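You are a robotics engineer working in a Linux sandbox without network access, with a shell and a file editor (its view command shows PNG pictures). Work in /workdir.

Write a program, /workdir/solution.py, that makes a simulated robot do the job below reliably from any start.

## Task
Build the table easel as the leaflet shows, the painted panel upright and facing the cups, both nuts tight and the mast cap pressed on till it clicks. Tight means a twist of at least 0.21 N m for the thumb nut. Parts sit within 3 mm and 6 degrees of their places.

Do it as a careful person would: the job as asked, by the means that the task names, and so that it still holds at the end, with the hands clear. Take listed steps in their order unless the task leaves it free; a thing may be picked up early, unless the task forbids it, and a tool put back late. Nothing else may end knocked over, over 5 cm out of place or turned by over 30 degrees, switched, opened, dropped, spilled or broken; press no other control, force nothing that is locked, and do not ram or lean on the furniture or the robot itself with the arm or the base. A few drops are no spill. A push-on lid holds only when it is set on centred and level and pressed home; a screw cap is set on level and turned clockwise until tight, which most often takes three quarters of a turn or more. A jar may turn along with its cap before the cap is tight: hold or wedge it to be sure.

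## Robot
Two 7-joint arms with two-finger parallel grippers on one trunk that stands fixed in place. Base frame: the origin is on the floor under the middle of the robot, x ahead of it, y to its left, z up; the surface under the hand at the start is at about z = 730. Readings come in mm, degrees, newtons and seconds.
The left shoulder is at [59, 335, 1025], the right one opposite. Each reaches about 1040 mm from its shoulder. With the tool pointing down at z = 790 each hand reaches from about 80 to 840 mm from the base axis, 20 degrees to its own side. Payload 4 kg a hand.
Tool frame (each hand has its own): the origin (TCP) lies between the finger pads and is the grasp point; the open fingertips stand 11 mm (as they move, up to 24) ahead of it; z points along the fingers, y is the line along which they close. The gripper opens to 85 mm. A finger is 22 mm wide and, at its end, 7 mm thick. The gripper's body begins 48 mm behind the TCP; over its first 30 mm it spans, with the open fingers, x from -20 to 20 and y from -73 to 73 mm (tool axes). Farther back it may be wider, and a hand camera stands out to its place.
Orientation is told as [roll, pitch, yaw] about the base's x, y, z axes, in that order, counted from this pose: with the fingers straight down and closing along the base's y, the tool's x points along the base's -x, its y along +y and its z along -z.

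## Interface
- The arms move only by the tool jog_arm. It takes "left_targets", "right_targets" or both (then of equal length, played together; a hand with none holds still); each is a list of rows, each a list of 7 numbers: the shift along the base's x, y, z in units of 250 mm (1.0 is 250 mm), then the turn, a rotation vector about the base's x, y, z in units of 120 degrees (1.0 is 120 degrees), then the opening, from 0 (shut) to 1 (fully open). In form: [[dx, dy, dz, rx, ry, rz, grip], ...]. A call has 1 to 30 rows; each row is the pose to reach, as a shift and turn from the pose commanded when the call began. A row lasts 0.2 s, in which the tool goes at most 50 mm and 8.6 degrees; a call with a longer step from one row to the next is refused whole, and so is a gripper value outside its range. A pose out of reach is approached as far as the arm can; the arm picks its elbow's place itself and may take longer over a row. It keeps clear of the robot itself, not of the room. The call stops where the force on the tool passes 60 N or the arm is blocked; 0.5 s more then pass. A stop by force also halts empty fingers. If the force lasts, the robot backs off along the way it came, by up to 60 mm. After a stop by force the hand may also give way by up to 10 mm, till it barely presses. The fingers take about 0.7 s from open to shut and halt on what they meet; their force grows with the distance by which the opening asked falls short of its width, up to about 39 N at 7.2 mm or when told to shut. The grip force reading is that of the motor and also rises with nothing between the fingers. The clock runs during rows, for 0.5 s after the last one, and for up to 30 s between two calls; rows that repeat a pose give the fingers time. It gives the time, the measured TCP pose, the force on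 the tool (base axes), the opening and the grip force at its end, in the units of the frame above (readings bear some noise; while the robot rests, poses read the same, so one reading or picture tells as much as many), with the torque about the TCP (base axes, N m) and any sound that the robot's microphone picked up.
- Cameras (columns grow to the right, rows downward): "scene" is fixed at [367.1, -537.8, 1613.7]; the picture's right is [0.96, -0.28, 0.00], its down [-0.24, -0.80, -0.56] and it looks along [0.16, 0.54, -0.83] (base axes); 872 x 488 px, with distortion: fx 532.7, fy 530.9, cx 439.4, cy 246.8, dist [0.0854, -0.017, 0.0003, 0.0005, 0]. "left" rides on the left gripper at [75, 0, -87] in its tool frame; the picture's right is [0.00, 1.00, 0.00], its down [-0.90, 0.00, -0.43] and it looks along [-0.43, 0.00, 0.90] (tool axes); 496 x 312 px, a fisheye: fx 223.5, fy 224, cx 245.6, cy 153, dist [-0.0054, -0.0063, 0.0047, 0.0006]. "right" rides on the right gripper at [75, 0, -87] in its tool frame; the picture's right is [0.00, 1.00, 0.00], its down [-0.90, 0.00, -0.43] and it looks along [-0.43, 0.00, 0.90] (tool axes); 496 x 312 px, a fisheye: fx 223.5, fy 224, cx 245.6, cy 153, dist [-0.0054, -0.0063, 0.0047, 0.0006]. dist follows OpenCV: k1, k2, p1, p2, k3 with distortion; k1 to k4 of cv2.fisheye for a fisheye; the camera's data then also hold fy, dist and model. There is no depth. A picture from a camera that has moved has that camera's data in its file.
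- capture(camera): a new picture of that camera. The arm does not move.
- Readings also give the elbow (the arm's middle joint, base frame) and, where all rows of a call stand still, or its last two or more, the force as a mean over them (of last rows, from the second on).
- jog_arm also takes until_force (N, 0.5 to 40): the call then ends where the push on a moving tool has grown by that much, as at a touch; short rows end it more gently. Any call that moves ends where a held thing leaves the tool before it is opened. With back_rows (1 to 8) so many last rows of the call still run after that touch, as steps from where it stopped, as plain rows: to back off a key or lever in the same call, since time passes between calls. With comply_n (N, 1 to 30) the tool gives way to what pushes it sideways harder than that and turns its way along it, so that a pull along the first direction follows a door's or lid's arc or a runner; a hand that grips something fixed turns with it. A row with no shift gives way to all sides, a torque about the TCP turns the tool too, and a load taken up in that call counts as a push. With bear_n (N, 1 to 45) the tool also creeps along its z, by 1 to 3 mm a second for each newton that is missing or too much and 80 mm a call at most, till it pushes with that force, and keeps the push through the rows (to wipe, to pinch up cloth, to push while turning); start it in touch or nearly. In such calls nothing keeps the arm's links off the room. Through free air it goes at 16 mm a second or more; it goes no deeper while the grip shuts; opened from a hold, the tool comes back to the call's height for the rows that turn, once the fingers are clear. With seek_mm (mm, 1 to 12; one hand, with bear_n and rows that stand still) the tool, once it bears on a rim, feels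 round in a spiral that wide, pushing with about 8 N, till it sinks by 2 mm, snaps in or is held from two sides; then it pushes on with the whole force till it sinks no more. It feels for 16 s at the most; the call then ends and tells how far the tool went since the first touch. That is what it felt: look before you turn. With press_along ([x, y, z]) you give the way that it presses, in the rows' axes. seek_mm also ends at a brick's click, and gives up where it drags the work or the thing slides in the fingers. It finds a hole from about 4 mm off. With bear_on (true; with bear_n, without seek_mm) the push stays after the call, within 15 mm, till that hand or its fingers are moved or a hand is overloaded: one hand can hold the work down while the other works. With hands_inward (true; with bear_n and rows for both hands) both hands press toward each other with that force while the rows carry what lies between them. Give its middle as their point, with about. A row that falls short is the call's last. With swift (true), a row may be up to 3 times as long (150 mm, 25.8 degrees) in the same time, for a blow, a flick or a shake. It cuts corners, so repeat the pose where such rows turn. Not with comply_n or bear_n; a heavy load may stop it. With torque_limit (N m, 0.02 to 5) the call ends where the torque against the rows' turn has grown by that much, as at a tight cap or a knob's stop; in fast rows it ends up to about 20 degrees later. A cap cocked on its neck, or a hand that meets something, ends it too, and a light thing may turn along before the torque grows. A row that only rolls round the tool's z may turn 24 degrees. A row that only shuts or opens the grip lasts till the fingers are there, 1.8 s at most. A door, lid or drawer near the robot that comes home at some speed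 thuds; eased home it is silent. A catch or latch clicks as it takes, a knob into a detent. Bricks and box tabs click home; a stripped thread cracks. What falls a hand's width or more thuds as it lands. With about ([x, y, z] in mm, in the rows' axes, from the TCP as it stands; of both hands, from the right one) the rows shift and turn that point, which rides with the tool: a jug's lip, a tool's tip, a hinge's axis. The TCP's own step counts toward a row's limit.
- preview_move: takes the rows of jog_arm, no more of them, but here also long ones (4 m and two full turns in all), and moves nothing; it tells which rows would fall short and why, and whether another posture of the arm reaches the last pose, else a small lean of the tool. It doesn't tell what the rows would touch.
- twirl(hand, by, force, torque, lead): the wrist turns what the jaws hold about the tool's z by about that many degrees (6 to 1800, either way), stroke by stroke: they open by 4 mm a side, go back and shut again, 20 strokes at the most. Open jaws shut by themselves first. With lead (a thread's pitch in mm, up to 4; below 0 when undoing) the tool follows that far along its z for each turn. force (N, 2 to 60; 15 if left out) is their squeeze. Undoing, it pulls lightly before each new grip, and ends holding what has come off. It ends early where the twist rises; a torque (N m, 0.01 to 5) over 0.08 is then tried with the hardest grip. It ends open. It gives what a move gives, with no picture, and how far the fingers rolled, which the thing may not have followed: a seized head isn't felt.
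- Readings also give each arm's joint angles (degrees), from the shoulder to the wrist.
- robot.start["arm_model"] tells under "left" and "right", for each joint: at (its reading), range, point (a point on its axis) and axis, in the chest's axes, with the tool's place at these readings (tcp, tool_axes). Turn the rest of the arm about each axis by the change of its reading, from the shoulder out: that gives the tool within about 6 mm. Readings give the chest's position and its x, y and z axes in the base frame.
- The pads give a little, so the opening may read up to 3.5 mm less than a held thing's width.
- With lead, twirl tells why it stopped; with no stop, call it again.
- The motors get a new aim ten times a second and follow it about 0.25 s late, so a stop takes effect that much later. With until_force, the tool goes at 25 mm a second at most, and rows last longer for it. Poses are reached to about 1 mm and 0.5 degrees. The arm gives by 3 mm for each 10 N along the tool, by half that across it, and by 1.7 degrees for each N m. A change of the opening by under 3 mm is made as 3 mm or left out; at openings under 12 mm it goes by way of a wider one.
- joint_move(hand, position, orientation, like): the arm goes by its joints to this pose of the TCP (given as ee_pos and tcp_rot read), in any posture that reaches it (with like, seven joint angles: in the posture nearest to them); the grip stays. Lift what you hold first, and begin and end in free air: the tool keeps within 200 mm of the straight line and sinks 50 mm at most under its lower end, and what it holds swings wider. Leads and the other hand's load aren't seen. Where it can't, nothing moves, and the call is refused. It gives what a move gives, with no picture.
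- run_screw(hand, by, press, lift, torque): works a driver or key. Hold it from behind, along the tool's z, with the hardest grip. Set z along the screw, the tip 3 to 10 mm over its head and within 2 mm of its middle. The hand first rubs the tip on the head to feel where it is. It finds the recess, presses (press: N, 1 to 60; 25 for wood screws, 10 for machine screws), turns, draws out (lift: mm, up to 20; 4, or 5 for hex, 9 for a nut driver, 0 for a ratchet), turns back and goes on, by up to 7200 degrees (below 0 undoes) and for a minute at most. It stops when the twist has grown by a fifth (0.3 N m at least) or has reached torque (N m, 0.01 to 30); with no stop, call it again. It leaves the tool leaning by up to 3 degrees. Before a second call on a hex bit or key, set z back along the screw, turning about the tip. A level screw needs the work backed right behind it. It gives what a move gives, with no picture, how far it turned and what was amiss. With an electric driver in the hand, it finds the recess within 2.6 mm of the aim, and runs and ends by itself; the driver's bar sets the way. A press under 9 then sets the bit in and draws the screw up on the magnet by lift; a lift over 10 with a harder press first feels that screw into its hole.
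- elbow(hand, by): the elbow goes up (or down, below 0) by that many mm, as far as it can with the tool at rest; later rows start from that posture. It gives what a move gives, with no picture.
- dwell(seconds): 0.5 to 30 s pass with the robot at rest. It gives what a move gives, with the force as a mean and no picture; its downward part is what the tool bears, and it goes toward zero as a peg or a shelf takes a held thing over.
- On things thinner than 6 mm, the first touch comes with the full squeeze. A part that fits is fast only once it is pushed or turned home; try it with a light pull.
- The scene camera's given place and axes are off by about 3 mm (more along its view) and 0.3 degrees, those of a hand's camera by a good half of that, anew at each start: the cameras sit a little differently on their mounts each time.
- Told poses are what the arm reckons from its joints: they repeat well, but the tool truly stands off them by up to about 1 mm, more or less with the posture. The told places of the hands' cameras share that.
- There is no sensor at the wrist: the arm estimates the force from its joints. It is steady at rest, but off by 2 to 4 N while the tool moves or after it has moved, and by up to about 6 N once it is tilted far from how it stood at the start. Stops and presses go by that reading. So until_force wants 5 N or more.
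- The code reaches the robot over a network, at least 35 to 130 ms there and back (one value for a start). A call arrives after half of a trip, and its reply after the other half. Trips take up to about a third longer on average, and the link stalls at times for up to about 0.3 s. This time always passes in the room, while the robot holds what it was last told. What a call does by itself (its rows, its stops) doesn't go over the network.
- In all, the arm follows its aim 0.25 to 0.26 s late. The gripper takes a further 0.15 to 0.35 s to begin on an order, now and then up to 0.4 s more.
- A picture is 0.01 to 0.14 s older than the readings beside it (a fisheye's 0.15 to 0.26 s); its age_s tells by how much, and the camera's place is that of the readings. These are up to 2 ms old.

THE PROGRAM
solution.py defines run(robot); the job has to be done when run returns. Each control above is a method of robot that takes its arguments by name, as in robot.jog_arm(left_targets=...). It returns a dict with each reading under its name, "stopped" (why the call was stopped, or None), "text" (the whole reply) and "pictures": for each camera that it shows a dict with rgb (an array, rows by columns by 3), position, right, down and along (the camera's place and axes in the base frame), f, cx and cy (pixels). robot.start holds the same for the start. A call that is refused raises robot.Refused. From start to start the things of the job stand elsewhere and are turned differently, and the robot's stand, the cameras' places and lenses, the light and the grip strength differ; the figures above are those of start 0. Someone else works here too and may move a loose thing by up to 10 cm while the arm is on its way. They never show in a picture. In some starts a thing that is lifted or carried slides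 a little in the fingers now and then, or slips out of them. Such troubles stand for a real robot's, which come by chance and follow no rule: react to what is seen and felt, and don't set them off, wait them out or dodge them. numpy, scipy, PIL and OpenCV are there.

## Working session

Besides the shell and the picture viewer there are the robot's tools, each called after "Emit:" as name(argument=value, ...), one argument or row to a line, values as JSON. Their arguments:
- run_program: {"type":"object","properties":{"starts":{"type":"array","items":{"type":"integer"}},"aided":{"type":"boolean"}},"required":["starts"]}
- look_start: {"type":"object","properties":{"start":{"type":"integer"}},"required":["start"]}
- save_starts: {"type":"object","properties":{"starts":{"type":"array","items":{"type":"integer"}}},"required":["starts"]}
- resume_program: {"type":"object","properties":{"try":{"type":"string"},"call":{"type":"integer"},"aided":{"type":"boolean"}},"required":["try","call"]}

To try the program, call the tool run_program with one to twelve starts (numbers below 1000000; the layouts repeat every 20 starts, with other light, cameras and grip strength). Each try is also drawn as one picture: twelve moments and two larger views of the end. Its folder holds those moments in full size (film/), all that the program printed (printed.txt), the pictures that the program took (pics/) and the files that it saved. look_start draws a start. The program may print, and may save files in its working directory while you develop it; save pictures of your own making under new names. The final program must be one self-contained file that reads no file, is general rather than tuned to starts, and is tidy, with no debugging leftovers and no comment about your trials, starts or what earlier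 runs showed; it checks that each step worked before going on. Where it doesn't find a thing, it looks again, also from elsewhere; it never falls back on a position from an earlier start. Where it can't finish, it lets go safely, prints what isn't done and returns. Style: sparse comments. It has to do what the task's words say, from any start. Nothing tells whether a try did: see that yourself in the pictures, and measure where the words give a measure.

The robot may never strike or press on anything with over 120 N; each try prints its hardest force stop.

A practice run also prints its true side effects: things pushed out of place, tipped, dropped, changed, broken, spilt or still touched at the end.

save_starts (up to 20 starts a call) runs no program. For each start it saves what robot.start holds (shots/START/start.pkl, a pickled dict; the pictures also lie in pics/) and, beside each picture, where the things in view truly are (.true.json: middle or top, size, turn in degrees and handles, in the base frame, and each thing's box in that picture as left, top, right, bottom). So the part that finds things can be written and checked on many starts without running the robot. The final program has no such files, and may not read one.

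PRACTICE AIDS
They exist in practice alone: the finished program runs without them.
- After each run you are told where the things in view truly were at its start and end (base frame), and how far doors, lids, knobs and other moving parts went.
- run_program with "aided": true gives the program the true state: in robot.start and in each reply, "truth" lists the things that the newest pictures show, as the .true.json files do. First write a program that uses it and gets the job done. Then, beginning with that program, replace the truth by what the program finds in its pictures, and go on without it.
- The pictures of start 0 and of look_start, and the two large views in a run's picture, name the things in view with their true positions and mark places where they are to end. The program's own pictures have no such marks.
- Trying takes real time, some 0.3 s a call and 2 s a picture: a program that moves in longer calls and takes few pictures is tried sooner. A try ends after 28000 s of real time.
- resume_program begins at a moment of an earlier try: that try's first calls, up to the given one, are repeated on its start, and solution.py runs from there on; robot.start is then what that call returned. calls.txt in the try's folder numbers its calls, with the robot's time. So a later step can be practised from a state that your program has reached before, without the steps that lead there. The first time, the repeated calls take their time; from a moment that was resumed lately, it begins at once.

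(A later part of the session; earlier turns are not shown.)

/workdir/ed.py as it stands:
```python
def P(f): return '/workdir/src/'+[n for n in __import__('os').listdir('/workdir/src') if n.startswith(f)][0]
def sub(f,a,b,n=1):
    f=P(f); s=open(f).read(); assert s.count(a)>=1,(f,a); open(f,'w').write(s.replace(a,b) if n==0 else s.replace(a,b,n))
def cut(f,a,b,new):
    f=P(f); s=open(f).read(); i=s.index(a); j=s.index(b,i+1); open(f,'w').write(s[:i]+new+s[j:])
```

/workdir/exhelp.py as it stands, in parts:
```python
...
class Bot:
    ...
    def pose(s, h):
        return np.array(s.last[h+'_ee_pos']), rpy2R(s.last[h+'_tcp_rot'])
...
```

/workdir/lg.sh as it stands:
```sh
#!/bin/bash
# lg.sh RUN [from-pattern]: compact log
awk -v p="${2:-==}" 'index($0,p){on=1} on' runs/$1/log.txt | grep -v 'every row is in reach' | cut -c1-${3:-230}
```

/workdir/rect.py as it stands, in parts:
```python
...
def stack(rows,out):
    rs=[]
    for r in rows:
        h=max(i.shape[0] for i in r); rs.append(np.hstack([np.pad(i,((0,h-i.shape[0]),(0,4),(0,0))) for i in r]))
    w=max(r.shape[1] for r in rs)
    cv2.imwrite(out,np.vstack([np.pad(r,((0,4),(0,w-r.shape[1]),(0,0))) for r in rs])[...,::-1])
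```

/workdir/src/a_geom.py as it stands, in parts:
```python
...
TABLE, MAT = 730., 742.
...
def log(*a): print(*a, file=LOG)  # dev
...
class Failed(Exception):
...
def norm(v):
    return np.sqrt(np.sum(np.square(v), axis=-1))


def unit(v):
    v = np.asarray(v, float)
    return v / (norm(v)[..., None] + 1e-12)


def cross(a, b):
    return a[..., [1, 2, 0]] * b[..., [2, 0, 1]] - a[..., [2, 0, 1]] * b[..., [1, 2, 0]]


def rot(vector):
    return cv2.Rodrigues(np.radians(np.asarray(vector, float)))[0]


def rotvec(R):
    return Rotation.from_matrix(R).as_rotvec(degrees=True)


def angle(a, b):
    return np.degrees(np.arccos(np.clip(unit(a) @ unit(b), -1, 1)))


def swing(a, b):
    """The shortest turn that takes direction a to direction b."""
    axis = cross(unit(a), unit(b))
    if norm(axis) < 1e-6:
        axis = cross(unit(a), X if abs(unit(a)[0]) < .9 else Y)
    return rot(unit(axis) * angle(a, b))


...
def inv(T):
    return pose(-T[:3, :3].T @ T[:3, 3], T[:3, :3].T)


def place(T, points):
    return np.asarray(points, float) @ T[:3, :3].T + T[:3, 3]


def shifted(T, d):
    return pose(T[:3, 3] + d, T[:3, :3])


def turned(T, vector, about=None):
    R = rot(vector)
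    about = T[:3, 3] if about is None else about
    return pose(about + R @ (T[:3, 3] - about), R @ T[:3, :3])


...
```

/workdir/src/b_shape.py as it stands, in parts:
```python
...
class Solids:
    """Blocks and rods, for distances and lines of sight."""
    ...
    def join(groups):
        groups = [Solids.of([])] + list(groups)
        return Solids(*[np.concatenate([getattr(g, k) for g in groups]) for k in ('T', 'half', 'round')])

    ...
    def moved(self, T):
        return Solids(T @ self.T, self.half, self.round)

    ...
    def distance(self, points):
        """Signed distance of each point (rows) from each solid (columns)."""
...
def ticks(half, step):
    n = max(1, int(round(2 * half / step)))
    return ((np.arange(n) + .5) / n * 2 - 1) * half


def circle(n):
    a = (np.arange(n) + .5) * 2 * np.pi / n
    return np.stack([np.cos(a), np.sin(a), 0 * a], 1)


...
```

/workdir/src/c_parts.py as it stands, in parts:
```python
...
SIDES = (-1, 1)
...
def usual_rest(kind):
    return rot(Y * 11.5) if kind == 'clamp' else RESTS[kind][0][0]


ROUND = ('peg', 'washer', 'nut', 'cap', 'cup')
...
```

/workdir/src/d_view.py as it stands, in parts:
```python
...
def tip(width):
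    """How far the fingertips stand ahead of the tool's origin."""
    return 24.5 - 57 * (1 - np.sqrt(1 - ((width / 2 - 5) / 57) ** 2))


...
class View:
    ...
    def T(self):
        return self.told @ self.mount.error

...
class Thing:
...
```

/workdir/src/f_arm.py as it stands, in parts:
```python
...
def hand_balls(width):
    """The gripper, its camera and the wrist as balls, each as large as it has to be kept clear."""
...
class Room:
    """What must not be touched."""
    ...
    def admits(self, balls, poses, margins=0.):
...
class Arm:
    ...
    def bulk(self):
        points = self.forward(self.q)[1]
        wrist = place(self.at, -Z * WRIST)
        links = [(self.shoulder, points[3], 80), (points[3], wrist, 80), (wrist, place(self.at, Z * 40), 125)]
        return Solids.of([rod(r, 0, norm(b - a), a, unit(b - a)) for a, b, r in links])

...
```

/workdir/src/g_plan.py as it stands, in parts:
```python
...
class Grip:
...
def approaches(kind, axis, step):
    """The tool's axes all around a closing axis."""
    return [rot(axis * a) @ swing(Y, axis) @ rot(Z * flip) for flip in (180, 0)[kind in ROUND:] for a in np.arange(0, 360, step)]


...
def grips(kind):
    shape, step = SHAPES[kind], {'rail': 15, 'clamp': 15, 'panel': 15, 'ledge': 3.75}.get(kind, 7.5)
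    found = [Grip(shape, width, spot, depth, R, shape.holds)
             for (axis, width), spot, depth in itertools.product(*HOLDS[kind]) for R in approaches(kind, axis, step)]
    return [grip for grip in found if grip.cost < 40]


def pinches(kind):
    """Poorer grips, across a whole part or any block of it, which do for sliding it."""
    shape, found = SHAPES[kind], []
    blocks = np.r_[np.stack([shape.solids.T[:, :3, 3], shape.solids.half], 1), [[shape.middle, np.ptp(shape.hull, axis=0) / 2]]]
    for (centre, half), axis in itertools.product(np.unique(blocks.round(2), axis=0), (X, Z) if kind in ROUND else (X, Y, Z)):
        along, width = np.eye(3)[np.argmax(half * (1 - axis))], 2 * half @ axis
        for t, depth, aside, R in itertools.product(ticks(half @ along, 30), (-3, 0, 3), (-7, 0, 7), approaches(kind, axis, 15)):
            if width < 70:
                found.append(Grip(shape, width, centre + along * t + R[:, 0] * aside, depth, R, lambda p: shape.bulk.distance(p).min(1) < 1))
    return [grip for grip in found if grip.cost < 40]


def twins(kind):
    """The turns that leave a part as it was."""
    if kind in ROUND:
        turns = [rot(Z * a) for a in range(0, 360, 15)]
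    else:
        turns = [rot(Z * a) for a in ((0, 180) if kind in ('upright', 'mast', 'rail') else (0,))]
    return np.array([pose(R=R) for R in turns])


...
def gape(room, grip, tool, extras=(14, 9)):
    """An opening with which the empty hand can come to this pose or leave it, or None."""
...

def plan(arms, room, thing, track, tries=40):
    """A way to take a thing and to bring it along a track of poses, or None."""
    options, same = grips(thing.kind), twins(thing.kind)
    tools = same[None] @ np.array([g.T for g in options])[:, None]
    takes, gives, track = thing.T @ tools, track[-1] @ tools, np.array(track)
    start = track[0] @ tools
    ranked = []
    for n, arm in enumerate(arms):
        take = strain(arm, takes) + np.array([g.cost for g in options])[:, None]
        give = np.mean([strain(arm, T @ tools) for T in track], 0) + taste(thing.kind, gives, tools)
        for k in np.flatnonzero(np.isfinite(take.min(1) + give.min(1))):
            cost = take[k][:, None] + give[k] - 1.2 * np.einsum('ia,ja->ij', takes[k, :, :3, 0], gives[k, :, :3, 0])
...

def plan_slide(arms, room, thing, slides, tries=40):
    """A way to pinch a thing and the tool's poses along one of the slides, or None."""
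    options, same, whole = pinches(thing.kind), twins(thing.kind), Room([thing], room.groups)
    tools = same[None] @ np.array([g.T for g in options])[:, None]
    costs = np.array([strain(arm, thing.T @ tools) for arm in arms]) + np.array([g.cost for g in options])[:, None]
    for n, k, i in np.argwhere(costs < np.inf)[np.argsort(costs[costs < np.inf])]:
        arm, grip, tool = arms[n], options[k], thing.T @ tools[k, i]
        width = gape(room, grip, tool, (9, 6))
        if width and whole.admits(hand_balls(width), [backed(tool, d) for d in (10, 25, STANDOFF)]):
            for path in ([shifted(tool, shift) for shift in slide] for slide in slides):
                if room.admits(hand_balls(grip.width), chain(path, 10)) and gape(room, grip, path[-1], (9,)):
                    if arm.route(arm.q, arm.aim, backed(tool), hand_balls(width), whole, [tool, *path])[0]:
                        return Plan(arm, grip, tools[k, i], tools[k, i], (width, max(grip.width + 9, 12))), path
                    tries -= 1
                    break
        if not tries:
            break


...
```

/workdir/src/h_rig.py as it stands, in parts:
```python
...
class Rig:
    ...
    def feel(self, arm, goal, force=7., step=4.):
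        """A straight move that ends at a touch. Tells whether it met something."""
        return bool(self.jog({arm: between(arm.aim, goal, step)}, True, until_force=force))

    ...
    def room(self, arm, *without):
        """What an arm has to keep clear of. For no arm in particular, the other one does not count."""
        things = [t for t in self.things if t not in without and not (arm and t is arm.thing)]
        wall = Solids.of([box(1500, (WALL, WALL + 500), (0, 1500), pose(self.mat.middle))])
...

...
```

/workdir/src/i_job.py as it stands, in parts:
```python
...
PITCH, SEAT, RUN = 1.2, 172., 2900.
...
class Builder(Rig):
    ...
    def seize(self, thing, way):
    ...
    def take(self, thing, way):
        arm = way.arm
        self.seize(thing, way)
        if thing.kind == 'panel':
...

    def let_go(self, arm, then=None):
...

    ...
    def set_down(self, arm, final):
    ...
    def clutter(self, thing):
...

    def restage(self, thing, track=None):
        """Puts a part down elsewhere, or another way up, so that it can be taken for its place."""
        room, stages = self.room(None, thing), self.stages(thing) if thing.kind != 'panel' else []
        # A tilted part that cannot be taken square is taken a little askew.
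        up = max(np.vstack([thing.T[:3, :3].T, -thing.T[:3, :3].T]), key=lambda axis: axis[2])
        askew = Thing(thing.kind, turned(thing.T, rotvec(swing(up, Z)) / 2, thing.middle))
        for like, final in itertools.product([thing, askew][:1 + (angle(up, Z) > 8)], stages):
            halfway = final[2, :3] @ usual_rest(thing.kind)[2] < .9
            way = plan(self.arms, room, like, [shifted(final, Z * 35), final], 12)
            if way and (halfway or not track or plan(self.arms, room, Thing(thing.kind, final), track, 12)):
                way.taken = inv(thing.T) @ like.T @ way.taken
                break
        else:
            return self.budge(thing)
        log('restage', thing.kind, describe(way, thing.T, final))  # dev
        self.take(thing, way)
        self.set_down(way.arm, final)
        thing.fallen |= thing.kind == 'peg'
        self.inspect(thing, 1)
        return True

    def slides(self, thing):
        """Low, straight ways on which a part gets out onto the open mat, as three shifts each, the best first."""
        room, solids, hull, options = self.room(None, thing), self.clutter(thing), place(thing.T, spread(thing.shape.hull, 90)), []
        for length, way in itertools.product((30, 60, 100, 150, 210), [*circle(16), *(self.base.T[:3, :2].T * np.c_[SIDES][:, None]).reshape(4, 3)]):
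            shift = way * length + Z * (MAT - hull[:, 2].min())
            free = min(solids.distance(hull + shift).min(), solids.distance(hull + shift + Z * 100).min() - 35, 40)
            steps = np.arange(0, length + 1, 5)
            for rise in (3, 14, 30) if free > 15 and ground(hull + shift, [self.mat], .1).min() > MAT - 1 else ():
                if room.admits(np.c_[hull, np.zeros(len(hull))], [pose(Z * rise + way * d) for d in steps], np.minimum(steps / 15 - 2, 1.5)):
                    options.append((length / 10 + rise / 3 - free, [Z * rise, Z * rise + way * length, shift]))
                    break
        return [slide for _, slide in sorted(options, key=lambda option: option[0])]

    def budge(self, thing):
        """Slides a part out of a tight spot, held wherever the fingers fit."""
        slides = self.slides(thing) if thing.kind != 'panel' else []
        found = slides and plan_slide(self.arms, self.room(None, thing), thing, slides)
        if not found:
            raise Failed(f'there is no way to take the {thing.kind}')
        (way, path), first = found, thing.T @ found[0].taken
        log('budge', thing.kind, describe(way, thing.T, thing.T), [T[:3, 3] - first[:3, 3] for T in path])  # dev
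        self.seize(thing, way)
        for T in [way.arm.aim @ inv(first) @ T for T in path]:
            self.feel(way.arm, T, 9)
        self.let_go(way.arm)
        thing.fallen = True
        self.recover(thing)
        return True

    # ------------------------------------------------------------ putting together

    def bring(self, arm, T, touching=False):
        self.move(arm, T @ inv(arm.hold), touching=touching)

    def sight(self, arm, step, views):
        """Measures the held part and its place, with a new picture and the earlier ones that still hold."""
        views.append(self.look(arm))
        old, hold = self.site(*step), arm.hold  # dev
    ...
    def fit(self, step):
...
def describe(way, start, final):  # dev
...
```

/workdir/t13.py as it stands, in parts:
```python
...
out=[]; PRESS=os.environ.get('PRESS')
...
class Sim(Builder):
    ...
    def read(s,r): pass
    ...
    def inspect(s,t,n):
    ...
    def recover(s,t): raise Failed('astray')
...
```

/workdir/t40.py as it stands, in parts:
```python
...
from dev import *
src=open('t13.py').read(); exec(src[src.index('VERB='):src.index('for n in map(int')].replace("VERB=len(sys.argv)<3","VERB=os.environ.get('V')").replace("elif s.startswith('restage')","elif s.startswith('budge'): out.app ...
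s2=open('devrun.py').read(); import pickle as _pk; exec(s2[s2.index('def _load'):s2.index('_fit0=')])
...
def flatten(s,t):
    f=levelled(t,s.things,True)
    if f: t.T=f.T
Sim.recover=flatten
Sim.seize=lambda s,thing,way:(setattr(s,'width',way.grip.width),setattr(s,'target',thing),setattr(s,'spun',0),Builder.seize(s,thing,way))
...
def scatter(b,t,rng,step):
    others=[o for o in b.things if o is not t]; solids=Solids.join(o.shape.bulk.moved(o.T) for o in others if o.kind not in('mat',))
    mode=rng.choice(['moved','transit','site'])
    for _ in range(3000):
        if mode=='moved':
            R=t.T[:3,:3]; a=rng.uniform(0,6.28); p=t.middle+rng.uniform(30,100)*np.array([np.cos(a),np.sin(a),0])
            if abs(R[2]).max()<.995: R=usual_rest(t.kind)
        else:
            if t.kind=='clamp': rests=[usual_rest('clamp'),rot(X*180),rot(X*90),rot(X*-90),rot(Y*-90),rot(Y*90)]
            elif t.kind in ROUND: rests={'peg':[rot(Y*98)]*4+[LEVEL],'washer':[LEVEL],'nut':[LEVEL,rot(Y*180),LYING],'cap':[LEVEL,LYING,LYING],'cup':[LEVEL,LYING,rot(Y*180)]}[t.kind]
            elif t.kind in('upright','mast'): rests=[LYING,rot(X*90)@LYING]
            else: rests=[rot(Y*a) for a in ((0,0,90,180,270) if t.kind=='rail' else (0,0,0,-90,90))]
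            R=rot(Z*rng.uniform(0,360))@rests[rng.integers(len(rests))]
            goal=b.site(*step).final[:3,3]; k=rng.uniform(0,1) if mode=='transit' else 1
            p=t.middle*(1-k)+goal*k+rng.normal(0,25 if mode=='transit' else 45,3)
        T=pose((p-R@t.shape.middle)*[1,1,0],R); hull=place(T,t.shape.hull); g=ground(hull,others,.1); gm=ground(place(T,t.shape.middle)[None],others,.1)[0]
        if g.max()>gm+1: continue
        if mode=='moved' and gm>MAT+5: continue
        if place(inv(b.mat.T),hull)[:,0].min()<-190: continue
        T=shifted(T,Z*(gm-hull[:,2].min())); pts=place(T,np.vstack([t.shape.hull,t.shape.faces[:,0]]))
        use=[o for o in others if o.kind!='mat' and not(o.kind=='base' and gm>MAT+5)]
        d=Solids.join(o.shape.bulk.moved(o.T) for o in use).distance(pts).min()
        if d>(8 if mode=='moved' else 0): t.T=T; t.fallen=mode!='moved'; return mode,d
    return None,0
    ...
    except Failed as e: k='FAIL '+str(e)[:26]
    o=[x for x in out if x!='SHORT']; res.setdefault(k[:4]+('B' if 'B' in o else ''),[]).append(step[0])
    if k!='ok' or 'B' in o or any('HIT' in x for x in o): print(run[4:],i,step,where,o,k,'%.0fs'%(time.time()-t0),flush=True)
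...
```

```bash
cd /workdir && python3 - <<'E'
from ed import *
sub('i',"[*circle(16), *(self.base.T[:3, :2].T * np.c_[SIDES][:, None]).reshape(4, 3)]","[rot(Z * a) @ self.base.T[:3, 0] for a in range(0, 360, 30)]")
E
(timeout 560 python3 t40.py 021_start5 40 1 > tmp/m1.txt 2>&1 &  timeout 560 python3 t40.py 020_start14 40 2 > tmp/m2.txt 2>&1; wait); cat tmp/m1.txt tmp/m2.txt | cut -c1-200
```

```text
start5 0 ('peg', 1) transit d7 at [ -84. -198.   -4.] z[0. 0. 1.] ['B', 'B', 'B', 'B', 'B', 'B', 'B', 'B'] FAIL the peg could not be put i 56s
start5 5 ('washer', -1) moved d21 at [-150. -210.  -24.] z[ 0. -0.  1.] ['B', 'B', 'B', 'B', 'B', 'B', 'B', 'B'] FAIL the washer could not be pu 7s
start5 6 ('nut', -1) transit d51 at [-171. -117.  -13.] z[-0.8 -0.6  0. ] [] FAIL the left arm found no way 3s
start5 7 ('upright', -1) moved d17 at [-10. 147. -16.] z[1. 0. 0.] ['B'] ok 8s
start5 13 ('peg', -1) site d18 at [ 66. -67.  -4.] z[0. 0. 1.] ['B', 'B', 'B', 'B', 'B', 'B', 'B', 'B'] FAIL the peg could not be put i 51s
start5 14 ('nut', 1) transit d8 at [ 3. 58. 13.] z[-0.9 -0.5  0. ] [] FAIL there is no way to take th 8s
start5 15 ('nut', 1) transit d41 at [-139. -357.  -19.] z[-0. -0. -1.] ['B', 'B', 'B', 'B', 'B', 'B', 'B', 'B'] FAIL the nut could not be put i 60s
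start5 17 ('cup', 1) site d1 at [-31. -10.  17.] z[-0. -0. -1.] [] FAIL there is no way to take th 5s
start5 21 ('peg', -1) transit d17 at [-119. -155.   -4.] z[0. 0. 1.] ['B', 'B', 'B', 'B', 'B', 'B', 'B', 'B'] FAIL the peg could not be put i 68s
start5 23 ('ledge', 0) transit d14 at [-48.  45.  25.] z[-0.1  1.   0. ] [] FAIL there is no way to take th 2s
start5 25 ('peg', 0) site d21 at [ 17. -11.   6.] z[-0.7 -0.7 -0.1] [] FAIL there is no way to take th 4s
start5 29 ('nut', -1) site d35 at [  41. -164.  -13.] z[ 0.4 -0.9  0. ] [] FAIL the right arm found no way 4s
start5 32 ('washer', -1) site d49 at [-80. -66.   2.] z[0. 0. 1.] ['B', 'B', 'B', 'B', 'B', 'B', 'B', 'B'] FAIL the washer could not be pu 8s
start5 33 ('nut', 1) site d21 at [-1. 43.  7.] z[ 0. -0. -1.] [] FAIL there is no way to take th 7s
start5 36 ('washer', -1) moved d19 at [-148. -176.  -24.] z[ 0. -0.  1.] ['B', 'B', 'B', 'B', 'B', 'B', 'B', 'B'] FAIL the washer could not be pu 7s
start5 37 ('washer', -1) moved d33 at [-221. -121.  -24.] z[ 0. -0.  1.] ['B', 'B', 'B', 'B', 'B', 'B', 'B', 'B'] FAIL the washer could not be pu 7s
start5 38 ('washer', 1) moved d21 at [-149. -206.  -24.] z[ 0. -0.  1.] ['B', 'B', 'B', 'B', 'B', 'B', 'B', 'B'] FAIL the washer could not be pu 7s
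start5 39 ('nut', -1) site d11 at [ -13. -146.  -13.] z[-1.   0.1  0. ] ['B'] ok 6s
021_start5 {'FAILB': 9, 'ok': 22, 'FAIL': 7, 'okB': 2}
start14 2 ('cap', 0) site d15 at [-11.  45.  10.] z[ 1.  -0.2  0. ] [] FAIL there is no way to take th 5s
start14 4 ('peg', 0) transit d12 at [ -82. -179.   -5.] z[0. 0. 1.] ['B', 'B', 'B', 'B', 'B', 'B', 'B', 'B'] FAIL the peg could not be put i 54s
start14 5 ('ledge', 0) site d2 at [24.  3. 25.] z[-1. -0.  0.] ['B', 'B', 'B', 'B', 'B', 'B', 'B', 'B'] FAIL the ledge could not be put 48s
start14 7 ('washer', -1) site d26 at [-47. -75.   2.] z[0. 0. 1.] ['B', 'B', 'B', 'B', 'B', 'B', 'B', 'B'] FAIL the washer could not be pu 9s
start14 8 ('mast', 0) site d21 at [-8. -6.  7.] z[-0.4 -0.9  0. ] [] FAIL there is no way to take th 5s
start14 11 ('peg', 0) site d19 at [1. 9. 6.] z[-0.3 -0.9 -0.1] [] FAIL there is no way to take th 3s
start14 14 ('washer', -1) site d32 at [ 31. -18.   2.] z[0. 0. 1.] [] FAIL there is no way to take th 2s
start14 15 ('clamp', 0) transit d12 at [18. 15. 11.] z[ 0. -0. -1.] [] FAIL there is no way to take th 2s
start14 17 ('washer', -1) site d50 at [  52. -179.  -24.] z[0. 0. 1.] ['B', 'B', 'B', 'B', 'B', 'B', 'B', 'B'] FAIL the washer could not be pu 7s
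start14 21 ('clamp', 0) site d12 at [-32.  41.  12.] z[-0.  0. -1.] [] FAIL there is no way to take th 3s
start14 23 ('washer', 1) moved d9 at [-122. -187.  -24.] z[ 0. -0.  1.] ['B', 'B', 'B', 'B', 'B', 'B', 'B', 'B'] FAIL the washer could not be pu 7s
start14 25 ('washer', 1) site d32 at [-24.  39.   2.] z[0. 0. 1.] [] FAIL there is no way to take th 2s
start14 28 ('nut', 1) transit d1 at [-25.  95.   7.] z[0. 0. 1.] ['B'] ok 4s
start14 29 ('ledge', 0) site d1 at [-12. -52.  15.] z[0. 0. 1.] [] FAIL there is no way to take th 44s
start14 31 ('nut', 1) transit d8 at [-17. -54.  13.] z[-1.  -0.2  0. ] [] FAIL there is no way to take th 7s
start14 32 ('washer', -1) transit d17 at [ -35. -148.  -24.] z[0. 0. 1.] ['B', 'B', 'B', 'B', 'B', 'B', 'B', 'B'] FAIL the washer could not be pu 8s
start14 34 ('washer', 1) moved d35 at [-139. -322.  -24.] z[ 0. -0.  1.] ['B', 'B', 'B', 'B', 'B', 'B', 'B', 'B'] FAIL the washer could not be pu 6s
start14 37 ('cap', 0) site d13 at [-6. 53. 11.] z[0. 0. 1.] [] FAIL there is no way to take th 2s
020_start14 {'ok': 22, 'FAIL': 10, 'FAILB': 7, 'okB': 1}
```

```bash
cd /workdir && for r in 017_start15 019_start3 019_start9 020_start14 020_start2 020_start9 020_start16 021_start16 021_start4; do echo "## $r"; grep -n "left the tool" -B5 -A3 runs/$r/log.txt | grep -v "plan\|travel\|miss\|unwound\|==" | grep "take\|sight\|left the\|recover\|thud\|home\|turn\|shov" | cut -d- -f2- | cut -c1-95 | sed 's/STOP stopped//; s/: the held thing.*/ LEFT/; s/  */ /g' | tr '\n' '|' | cut -c1-700; echo; done
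```

```text
## 017_start15
32 take #[12] upright m0.89 e[-0.1 0.2 0.3] t90/90 [ 0.1 -0.1 -0. -0. -0.2 -0. ]|24: in row 2 (left hand) LEFT|

## 019_start3
318 take #[55] nut m0.83 e[ 0.2 -0.1 -0.2] t1/0 [0.1 0.3 0. 2.1 2.3 0. ]|134: in row 4 (right hand) LEFT|347 take #[59] nut m0.78 e[-0.8 0.2 -0.1] t0/0 [-0.1 -0.1 -0. 0. -0. 0. ]|145: in row 10 (right hand) LEFT|

## 019_start9
299 take #[49] rail m0.88 e[-0.8 -0.2 0.2] t0/0 [-0.4 -0.4 -0. 0. -0. -0.2]| heard thud|117: in row 11 (left hand) LEFT|875 sight #[87] peg m0.63 e[-0.4 0.3 -0.7] t90/90 rail m0.70 e[-0.3 -0.2 -0.3] t0/0 hold [ 0.4|877 sight #[88] peg m0.62 e[-0.1 0.4 -0.3] t90/90 rail m0.69 e[-0.4 -0.3 -0.3] t0/0 hold [ 0.2| shoved 13.0 False (18.2209552509993, 0.36744916730846044) [3.6 0. 1.5]|257: in row 2 (left hand) LEFT|END 898.1 ['there is no way to take the peg; still to fit: peg, panel, clamp, cap, cup']|

## 020_start14
427 take #[69] nut m0.76 e[-0.6 -0.4 -0.1] t0/0 [-0.5 -0.3 -0.1 0. -0.1 -0. ]|158: in row 4 (right hand) LEFT|474 take #[75] nut m0.60 e[-0.5 -1.4 -0.2] t180/180 [ 0.1 -1. -0.1 0. -0.1 0. ]|170: in row 4 (right hand) LEFT|1038 sight #[116] peg m0.73 e[-0.3 -0.1 -0.7] t90/90 rail m0.72 e[-1. -0.1 0.4] t0/0 hold [-0|1039 sight #[117] peg m0.73 e[-0.6 -0.3 0.1] t90/90 rail m0.75 e[-0.8 0.1 0.4] t0/0 hold [-0| shoved 14.0 False (18.393965535746833, 0.28850215043739724) [ 4.4 -1.2 -1. ]|301: in row 2 (right hand) LEFT|

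## 020_start2
362 take #[70] rail m0.78 e[0.2 0.3 0.3] t30/30 [-0.3 0.4 -0. 1.1 0.1 -0.1]|143: in row 2 (left hand) LEFT|936 sight #[113] peg m0.62 e[0.1 0. 0.3] t90/90 rail m0.69 e[ 0.5 -0.4 -0. ] t0/0 hold [-0. -|938 sight #[114] peg m0.57 e[ 0.2 -0.6 0.3] t90/90 rail m0.80 e[ 0.7 -0.1 -0. ] t0/0 hold [ 0.| shoved 15.5 False (18.111217261290975, 0.32450381924201216) [2.1 1. 0.4]|275: in row 2 (left hand) LEFT|964 take #[118] panel m0.51 e[ 1.5 -2.1 1. ] t5/5 [-0.7 -1.3 0.1 -0.3 -1.3 1.5]|283: in row 2 (left hand) LEFT|

## 020_start9
124 take #[23] upright m0.85 e[0. 0.9 0.4] t90/90 [ 0.2 0.6 -0. -0. -0.1 -0. ]| heard thud|49: in row 5 (left hand) LEFT|864 sight #[93] peg m0.67 e[ 0.5 0.5 -0.1] t90/90 rail m0.62 e[ 0.3 -0.1 -0.5] t0/0 hold [ 0.4|866 sight #[94] peg m0.62 e[ 0.2 0.8 -0.3] t90/90 rail m0.66 e[ 0.3 -0.4 -0.4] t0/0 hold [-0. | shoved 12.5 False (17.947424513801355, 0.20843672329811) [ 4.9 1.3 -0.6]|248: in row 2 (left hand) LEFT|

## 020_start16
971 take #[99] panel m0.87 e[-1.3 -0.4 0.3] t5/5 [-3. -0.2 -0.2 0.3 -1.5 0.1]|274: in row 2 (right hand) LEFT|

## 021_start16
930 take #[95] peg m0.69 e[ 0.5 0.7 -0.2] t90/90 [ 0.8 0. 0.1 0. 0. -1.8]|269: in row 2 (left hand) LEFT|967 take #[98] peg m0.72 e[-0.1 -0.6 -0.6] t90/90 [ 0.4 -0.8 0.1 0. 0. 0.4]|283: in row 3 (left hand) LEFT|1023 sight #[106] peg m0.71 e[-1. 1. 0.4] t89/90 rail m0.64 e[-0.5 -0.1 0.1] t0/0 hold [-0|1024 sight #[107] peg m0.71 e[-0.8 0.9 0.6] t90/90 rail m0.61 e[-0.3 0.4 0.1] t0/0 hold [ 0| shoved 13.5 False (20.582160188447876, 0.581140048240634) [ 5. -0.1 -1.8]|304: in row 2 (left hand) LEFT|1150 take #[124] cap m0.69 [ 0.6 0.6 0.1 -0. -0. 0.1]| heard thud|345: in row 14 (left hand) LEFT|

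## 021_start4
409 take #[69] nut m0.75 e[-0.2 -0.1 -0.2] t0/0 [-0.6 -0.4 -0.1 0. -0. -0. ]|150: in row 3 (right hand) LEFT|
```

```bash
cd /workdir && f(){ echo "## $1 $2: $(awk -v t=$2 '$2>=t-.6 && $2<t+'${3:-14}' {printf "%.1f%s ", $2-t, substr($4,1,1)}' runs/$1/calls.txt)"; }; f 017_start15 32; f 019_start3 318; f 019_start3 347; f 019_start9 299; f 020_start14 427; f 020_start14 474; f 020_start2 362; f 020_start9 124; f 021_start16 930; f 021_start16 967; f 021_start16 1150; f 021_start4 409;  ./lg.sh 020_start14 "('nut', -1" 150 | head -24;  ./lg.sh 021_start4 "('nut', -1" 150 | head -12
```

```text
## 017_start15 32: -0.3j -0.2c 0.8j 2.7j 4.1j 5.1j 6.5j 9.2j 9.3p 10.7j 10.7c 10.8p 
## 019_start3 318: -0.3j -0.2c 0.8j 2.8j 4.3j 5.3j 5.6p 6.9j 8.4j 11.2j 11.4p 12.9j 12.9c 13.1p 
## 019_start3 347: 0.3j 0.4c 1.4j 3.4j 5.0j 5.9j 6.2p 8.7j 10.2j 13.0j 13.1p 
## 019_start9 299: -0.1j 0.0c 1.0j 3.0j 4.4j 5.3j 5.4p 8.1j 9.7j 12.5j 12.6p 
## 020_start14 427: -0.1j 0.0c 1.1j 3.0j 4.6j 4.7c 5.7j 5.8p 7.1j 8.7j 11.5j 11.6p 13.1j 13.1c 13.3p 
## 020_start14 474: 0.5j 0.6c 1.6j 3.6j 5.1j 5.2c 6.2j 7.0p 8.5j 10.1j 12.9j 13.0p 
## 020_start2 362: -0.6j 0.4j 0.5c 1.5j 3.5j 5.0j 5.1c 6.3j 7.9j 10.7j 10.8p 12.0j 12.0c 12.2p 
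## 020_start9 124: 0.4j 0.5c 1.5j 3.5j 5.1j 5.1c 6.3j 6.4p 7.8j 9.3j 12.1j 12.2p 13.2j 13.3c 13.4p 
## 021_start16 930: -0.4j -0.3c 0.7j 2.7j 4.5j 5.7j 8.0j 9.1j 9.2p 10.6j 10.7c 10.8p 
## 021_start16 967: -0.3j -0.2c 0.9j 2.9j 4.5j 4.6c 5.6j 7.2j 10.2j 10.3p 12.3j 12.4c 12.5p 
## 021_start16 1150: 0.4j 0.5c 1.5j 3.5j 5.1j 5.1c 6.3j 6.5p 10.1j 11.5j 
## 021_start4 409: -0.4j -0.3c 0.8j 2.9j 4.5j 4.6c 5.9j 7.6j 10.4j 10.6p 11.9j 12.1c 12.4p 
== ('nut', -1) t=416.0 cpu=42 mem=174
422 inspect #[68] nut m0.81 e[-0.1 -0.1 -0.1] t0/0
plan ('nut', -1) right w26.7 [0.  0.  8.5] c13.2 (z[ 0.1  0.  -1. ] x[-0.9 -0.3 -0.1] s594) (z[ 0.1  0.  -1. ] x[-1.  -0.3 -0.1] s672) (40.7, 40.7)
427 take #[69] nut m0.76 e[-0.6 -0.4 -0.1] t0/0 [-0.5 -0.3 -0.1  0.  -0.1 -0. ]
   grip 27.7 26.7 [ 0.01  0.23 -0.29  0.12 -0.01 -0.06]
   STOP stopped in row 4 (right hand): the held thing left the tool; the commanded pose is now the measured one []
nut (0.64, 0.89, 659, -243, 748, 179, True) (0.33, 0.55, 657, -251, 750, 67, False) (0.34, 0.5, 654, -259, 755, 15, False)
451 recover #[71, 72] nut m0.59 e[-0.2 -1.1 -0.1] t180/180
466 inspect #[73, 74] nut m0.64 e[-0.5 -0.4 -0.1] t180/180
restage nut right w26.7 [0.  0.  8.5] c18.9 (z[ 0.3  0.2 -0.9] x[-0.8 -0.5 -0.4] s492) (z[ 0.9 -0.  -0.4] x[ 0.4 -0.   0.9] s320) (40.7, 40.7)
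474 take #[75] nut m0.60 e[-0.5 -1.4 -0.2] t180/180 [ 0.1 -1.  -0.1  0.  -0.1  0. ]
   grip 28.1 26.7 [-0.03 -0.06  0.23  0.12  0.15  0.28]
   STOP stopped in row 4 (right hand): the held thing left the tool; the commanded pose is now the measured one []
nut (0.62, 0.89, 628, -290, 748, 179, True) (0.3, 0.48, 626, -295, 748, 51, False) (0.26, 0.41, 624, -297, 750, 71, False)
499 recover #[77, 78] nut m0.54 e[-0.2 -1.3 -0.1] t180/180
505 inspect #[79, 80] nut m0.78 e[-0.1 -0.5 -0.5] t25/27
plan ('nut', -1) right w26.7 [0.  0.  8.5] c13.2 (z[ 0.5  0.3 -0.8] x[-0.7 -0.4 -0.5] s319) (z[ 0.1  0.1 -1. ] x[-0.9 -0.5 -0.1] s672) (40.7, 40.7)
508 take #[81] nut m0.54 e[ 0.2 -0.3 -0.4] t27/27 [ 0.3  0.3  0.   2.2 -0.9  0.4]
   grip 27.4 26.7 [ 0.01 -0.33  0.33 -0.06  0.08 -0.09]
519 sight #[83] nut m0.69 e[ 0.1  0.7 -0.1] t0/1 upright m0.57 e[-0.1 -0.8  0.1] t0/0 hold [ 0.  -0.   0.1  0.   0.1 -0. ] site [-0.6  1.   0.   0.   
521 sight #[84] nut m0.72 e[ 0.1 -0.4 -0.1] t0/1 upright m0.74 e[ 0.3 -0.4  0.1] t0/0 hold [ 0.1 -0.  -0.  -0.1  0.   0. ] site [ 0.7  0.7 -0.1  0.   
   home False left 0.2 off [ 0.3 -0.1  0. ] [ 1.5 -0.3  0.7] [-0.12  0.34  0.25]
   turn 7 of 7 False [-0.12  0.34  0.25] [-0.09 -0.11  0.08] [-0.4 -0.2  1.3] [672.2 -84.5 973.9] 27.4
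529 done #[85] nut m0.80 e[ 0.2 -0.3  0. ] t0/0 [ 0.1 -0.5 -0.  -0.   0.  -0. ]
== ('nut', -1) t=391.6 cpu=44 mem=184
397 inspect #[68] nut m0.81 e[ 0.3  0.3 -0.1] t0/0
plan ('nut', -1) right w26.7 [0.  0.  8.5] c13.2 (z[ 0.1  0.1 -1. ] x[-0.9 -0.5 -0.1] s405) (z[ 0.1  0.1 -1. ] x[-0.9 -0.5 -0.1] s518) (40.7, 40.7)
409 take #[69] nut m0.75 e[-0.2 -0.1 -0.2] t0/0 [-0.6 -0.4 -0.1  0.  -0.  -0. ]
   grip 27.7 26.7 [ 0.24  0.25 -0.05 -0.03  0.03 -0.06]
   STOP stopped in row 3 (right hand): the held thing left the tool; the commanded pose is now the measured one []
nut (0.77, 0.87, 482, -209, 748, 0, True)
430 recover #[71, 72] nut m0.44 e[ 0.2 -1.  -0.1] t0/0
442 inspect #[73, 74] nut m0.70 e[ 0.1 -0.3 -0.1] t0/0
plan ('nut', -1) right w26.7 [0.  0.  8.5] c13.2 (z[ 0.1  0.  -1. ] x[-1.  -0.3 -0.1] s402) (z[ 0.1  0.  -1. ] x[-1.  -0.3 -0.1] s519) (40.7, 40.7)
447 take #[75] nut m0.76 e[-0.3 -0.8 -0.1] t0/0 [-0.4 -0.5 -0.1  0.  -0.  -0. ]
   grip 28.1 26.7 [-0.09  0.44  0.51  0.16  0.07  0.07]
```

```bash
cd /workdir
python3 - <<'E'
from dev import *
mat=Thing('mat',pose([540,50,MAT])); room=Room([mat]); w=Thing('washer',pose([450,-100,MAT]))
for g in grips('washer'):
    tool=w.T@g.T
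    if tool[2,2]<-.95: print(round(g.cost,1),tool[:3,2],'tipz %.1f'%(place(tool,Z*tip(22))[2]-MAT),gape(room,g,tool),room.admits(hand_balls(22),[tool],.6),room.admits(hand_balls(22),[tool],0))
print(tip(22),tip(31),tip(36)); b=hand_balls(22); print((b[:,2]+b[:,3]).max())
E
```

```text
31.6 [ 0.   -0.26 -0.97] tipz 0.6 None False False
31.6 [ 0.   -0.13 -0.99] tipz 0.5 None False False
28.0 [ 0.   -0.26 -0.97] tipz -1.4 None False False
31.5 [ 0.   -0.13 -0.99] tipz -1.5 None False False
31.5 [ 0.    0.13 -0.99] tipz -1.5 None False False
28.0 [ 0.    0.26 -0.97] tipz -1.4 None False False
28.0 [ 0.   -0.26 -0.97] tipz -2.8 None False False
31.5 [ 0.   -0.13 -0.99] tipz -3.0 None False False
31.5 [ 0.    0.13 -0.99] tipz -3.0 None False False
28.0 [ 0.    0.26 -0.97] tipz -2.8 None False False
24.183330883073552 23.5245481909493 22.997747702046432
23.48333088307355
```

```bash
cd /workdir && python3 - <<'E'
from ed import *
cut('g','def pinches(kind):','def twins','''def pinches(thing):
    """Poorer grips across a part or any block of it, also off the pads' middle, as low as the ground or a step in it allows."""
    shape, up, found = thing.shape, thing.T[2, :3], []
    blocks = np.r_[np.stack([shape.solids.T[:, :3, 3], shape.solids.half], 1), [[shape.middle, np.ptp(shape.hull, axis=0) / 2]]]
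    axes = (unit(cross(up + X * 1e-4, Z)), Z) if thing.kind in ROUND else (X, Y, Z)
    for (centre, half), axis in itertools.product(blocks[np.unique(blocks.round(), True, axis=0)[1]], axes):
        along, width, slope = np.eye(3)[np.argmax(half * (axis < .99))], 2 * norm(half * axis), abs(axis @ up)
        spots = centre + np.outer(ticks(half @ along, 30), along) if width < 70 and slope < .6 else []
        for spot, aside, R in itertools.product(spots, (-8, -4, 0, 4, 8), approaches(thing.kind, axis, 7.5 if thing.kind in ROUND else 15)):
            spot, sink = spot + R[:, 0] * aside, -R[:, 2] @ up
            height = spot @ up - (shape.hull @ up).min() - 10.5 * abs(R[:, 0] @ up) - (width / 2 + 7) * slope - .3
            for depth in {min((height - step) / sink, 6) for step in (0, 4, 8, 12, 26)} if sink > .2 else ():
                if depth > -12:
                    found.append(Grip(shape, width, spot, depth, R, lambda p: shape.bulk.distance(p).min(1) < .8))
                    found[-1].cost += abs(aside) / 2
    return [grip for grip in found if grip.cost < 40]


''')
sub('g','''def plan(arms, room, thing, track, tries=40):
    """A way to take a thing and to bring it along a track of poses, or None."""
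    options, same = grips(thing.kind), twins(thing.kind)
''','''def plan(arms, room, thing, track, tries=40, options=None):
    """A way to take a thing and to bring it along a track of poses, or None."""
    options, same = options or grips(thing.kind) + (pinches(thing) if thing.kind == 'washer' else []), twins(thing.kind)
''')
sub('g','''def plan_slide(arms, room, thing, slides, tries=40):
    """A way to pinch a thing and the tool's poses along one of the slides, or None."""
    options, same, whole = pinches(thing.kind), twins''','''def plan_slide(arms, room, thing, slides, options, tries=40):
    """A way to pinch a thing and the tool's poses along one of the slides, or None."""
    same, whole = twins''')
cut('i','    def restage(self, thing, track=None):','    def slides','''    def restage(self, thing, track=None):
        """Puts a part down elsewhere, or another way up, so that it can be taken for its place."""
        if thing.kind == 'panel':
            raise Failed('there is no way to take the panel')
        room = self.room(None, thing)
        stages = [T for T in self.stages(thing) if T[2, :3] @ usual_rest(thing.kind)[2] < .9
                  or not track or plan(self.arms, room, Thing(thing.kind, T), track, 12)]
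        # A tilted part that cannot be taken square is taken a little askew.
        up = max(np.vstack([thing.T[:3, :3].T, -thing.T[:3, :3].T]), key=lambda axis: axis[2])
        askew = Thing(thing.kind, turned(thing.T, rotvec(swing(up, Z)) / 2, thing.middle))
        for like, final in itertools.product([thing, askew][:1 + (angle(up, Z) > 8)], stages):
            way = plan(self.arms, room, like, [shifted(final, Z * 35), final], 12)
            if way:
                way.taken = inv(thing.T) @ like.T @ way.taken
                log('restage', thing.kind, describe(way, thing.T, final))  # dev
                self.take(thing, way)
                self.set_down(way.arm, final)
                thing.fallen |= thing.kind == 'peg'
                self.inspect(thing, 1)
                return True
        self.budge(thing, stages)
        thing.fallen = True
        self.recover(thing)
        return True

''')
cut('i','    def budge(self, thing):','    # ------------------------------------------------------------ putting together','''    def budge(self, thing, stages):
        """Holds a part wherever the fingers fit. One in the open is turned over, one in a tight spot is slid out."""
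        room, options = self.room(None, thing), pinches(thing)
        if options and self.clutter(thing).distance(place(thing.T, thing.shape.hull)).min() > 15 - 99 * (thing.kind in ROUND):
            for final in (shifted(T, Z * 5) for T in stages[:12]):
                way = plan(self.arms, room, thing, [shifted(final, Z * 35), final], 12, options)
                if way:
                    log('budge lift', thing.kind, describe(way, thing.T, final))  # dev
                    self.take(thing, way)
                    return self.set_down(way.arm, final)
        found = options and plan_slide(self.arms, room, thing, self.slides(thing), options)
        if not found:
            raise Failed(f'there is no way to take the {thing.kind}')
        way, path = found
        first = thing.T @ way.taken
        log('budge slide', thing.kind, describe(way, thing.T, thing.T), [T[:3, 3] - first[:3, 3] for T in path])  # dev
        self.seize(thing, way)
        for T in [way.arm.aim @ inv(first) @ T for T in path]:
            self.feel(way.arm, T, 9)
        self.let_go(way.arm)

''')
s=open('t40.py').read()
s=s.replace("out.append('B')","out.append('B'+s.split()[1][0])").replace("'B' in o","any(x[0]=='B' for x in o)")
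s=s.replace("mode=rng.choice(['moved','transit','site'])","mode=rng.choice(['moved','source','transit'])").replace("k=rng.uniform(0,1) if mode=='transit' else 1","k=rng.uniform(0,1) if mode=='transit' else 0").replace("25 if mode=='transit' else 45","30 if mode=='transit' else 45")
s=s.replace("        if d>(8 if","        if Solids.join(o.shape.bulk.moved(o.T) for o in use).distance(place(T,t.shape.middle)+np.outer(np.arange(10,250,5),Z)).min()<0: continue\n        if d>(8 if")
s=s.replace("    if f: t.T=f.T","    if f: t.T=f.T\n    elif t.kind!='washer': t.T=shifted(t.T,Z*(MAT-place(t.T,t.shape.hull)[:,2].min()))")
open('t40.py','w').write(s)
E
(timeout 560 python3 t40.py 021_start5 50 1 > tmp/m1.txt 2>&1 &  timeout 560 python3 t40.py 020_start14 50 2 > tmp/m2.txt 2>&1; wait); cat tmp/m1.txt tmp/m2.txt | cut -c1-200
```

```text
start5 0 ('peg', 1) source d46 at [ -19. -226.   -4.] z[0. 0. 1.] ['Bl'] ok 11s
start5 7 ('upright', -1) moved d17 at [-10. 147. -16.] z[1. 0. 0.] ['Bl'] ok 8s
start5 13 ('peg', -1) transit d30 at [ -48. -102.   22.] z[0. 0. 1.] ['Bl'] ok 10s
start5 15 ('nut', 1) source d15 at [ -96. -418.  -19.] z[-0. -0. -1.] ['Bl'] ok 7s
start5 21 ('peg', -1) source d13 at [-144. -211.   -4.] z[0. 0. 1.] ['Bl'] ok 11s
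start5 23 ('ledge', 0) source d20 at [-167.  -35.   -1.] z[-1.  -0.2  0. ] ['Bs', 'Bs', 'Bs', 'Bs', 'Bs', 'Bs', 'Bs', 'Bs'] FAIL the ledge could not be put 86s
start5 29 ('nut', -1) transit d13 at [ -37. -109.    7.] z[0. 0. 1.] ['Bs'] ok 29s
start5 33 ('nut', 1) transit d49 at [ -87. -100.    7.] z[ 0. -0. -1.] ['Bl'] ok 11s
start5 34 ('nut', 1) transit d8 at [20. 55. 13.] z[0.5 0.8 0. ] [] FAIL there is no way to take th 15s
start5 45 ('peg', 0) transit d15 at [ 23. -55.   6.] z[ 1.   0.1 -0.1] [] FAIL there is no way to take th 6s
start5 48 ('peg', 0) transit d24 at [ -62. -221.   -4.] z[0. 0. 1.] ['Bl'] ok 14s
021_start5 {'okB': 8, 'ok': 39, 'FAILB': 1, 'FAIL': 2}
start14 1 ('upright', -1) source d15 at [-50. 146. -16.] z[ 1. -0.  0.] ['Bl'] ok 8s
start14 5 ('ledge', 0) transit d3 at [-32.  31.  15.] z[0. 0. 1.] [] FAIL there is no way to take th 60s
start14 11 ('peg', 0) transit d6 at [ -69. -213.   -5.] z[0. 0. 1.] ['Bl'] ok 9s
start14 15 ('clamp', 0) source d64 at [ 56. 468. -26.] z[ 0. -0. -1.] ['Bs', 'R:clamp'] ok 5s
start14 16 ('peg', 1) transit d41 at [ -87. -117.    6.] z[-0.5  0.8 -0.1] [] FAIL the right arm found no way 3s
start14 18 ('ledge', 0) source d29 at [-187.  -27.   -1.] z[-1.   0.3  0. ] [] FAIL there is no way to take th 13s
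start14 29 ('ledge', 0) transit d29 at [-94.  25.  25.] z[-1.  -0.2  0. ] [] FAIL there is no way to take th 7s
start14 36 ('peg', -1) transit d11 at [ -87. -194.  -20.] z[-0.8  0.6 -0.1] ['Bl'] ok 3s
start14 46 ('ledge', 0) source d28 at [-163.   34.   -1.] z[-1.  -0.1  0. ] ['Bs', 'Bs', 'Bs', 'Bs', 'Bs', 'Bs', 'Bs', 'Bs'] FAIL the ledge could not be put 100s
start14 47 ('rail', 0) source d13 at [-162.  272.  -15.] z[-0. -0. -1.] ['Bs', 'Bs', 'Bs', 'Bs', 'Bs', 'Bs', 'Bs', 'Bs'] FAIL the rail could not be put  54s
020_start14 {'ok': 40, 'okB': 4, 'FAIL': 4, 'FAILB': 2}
```

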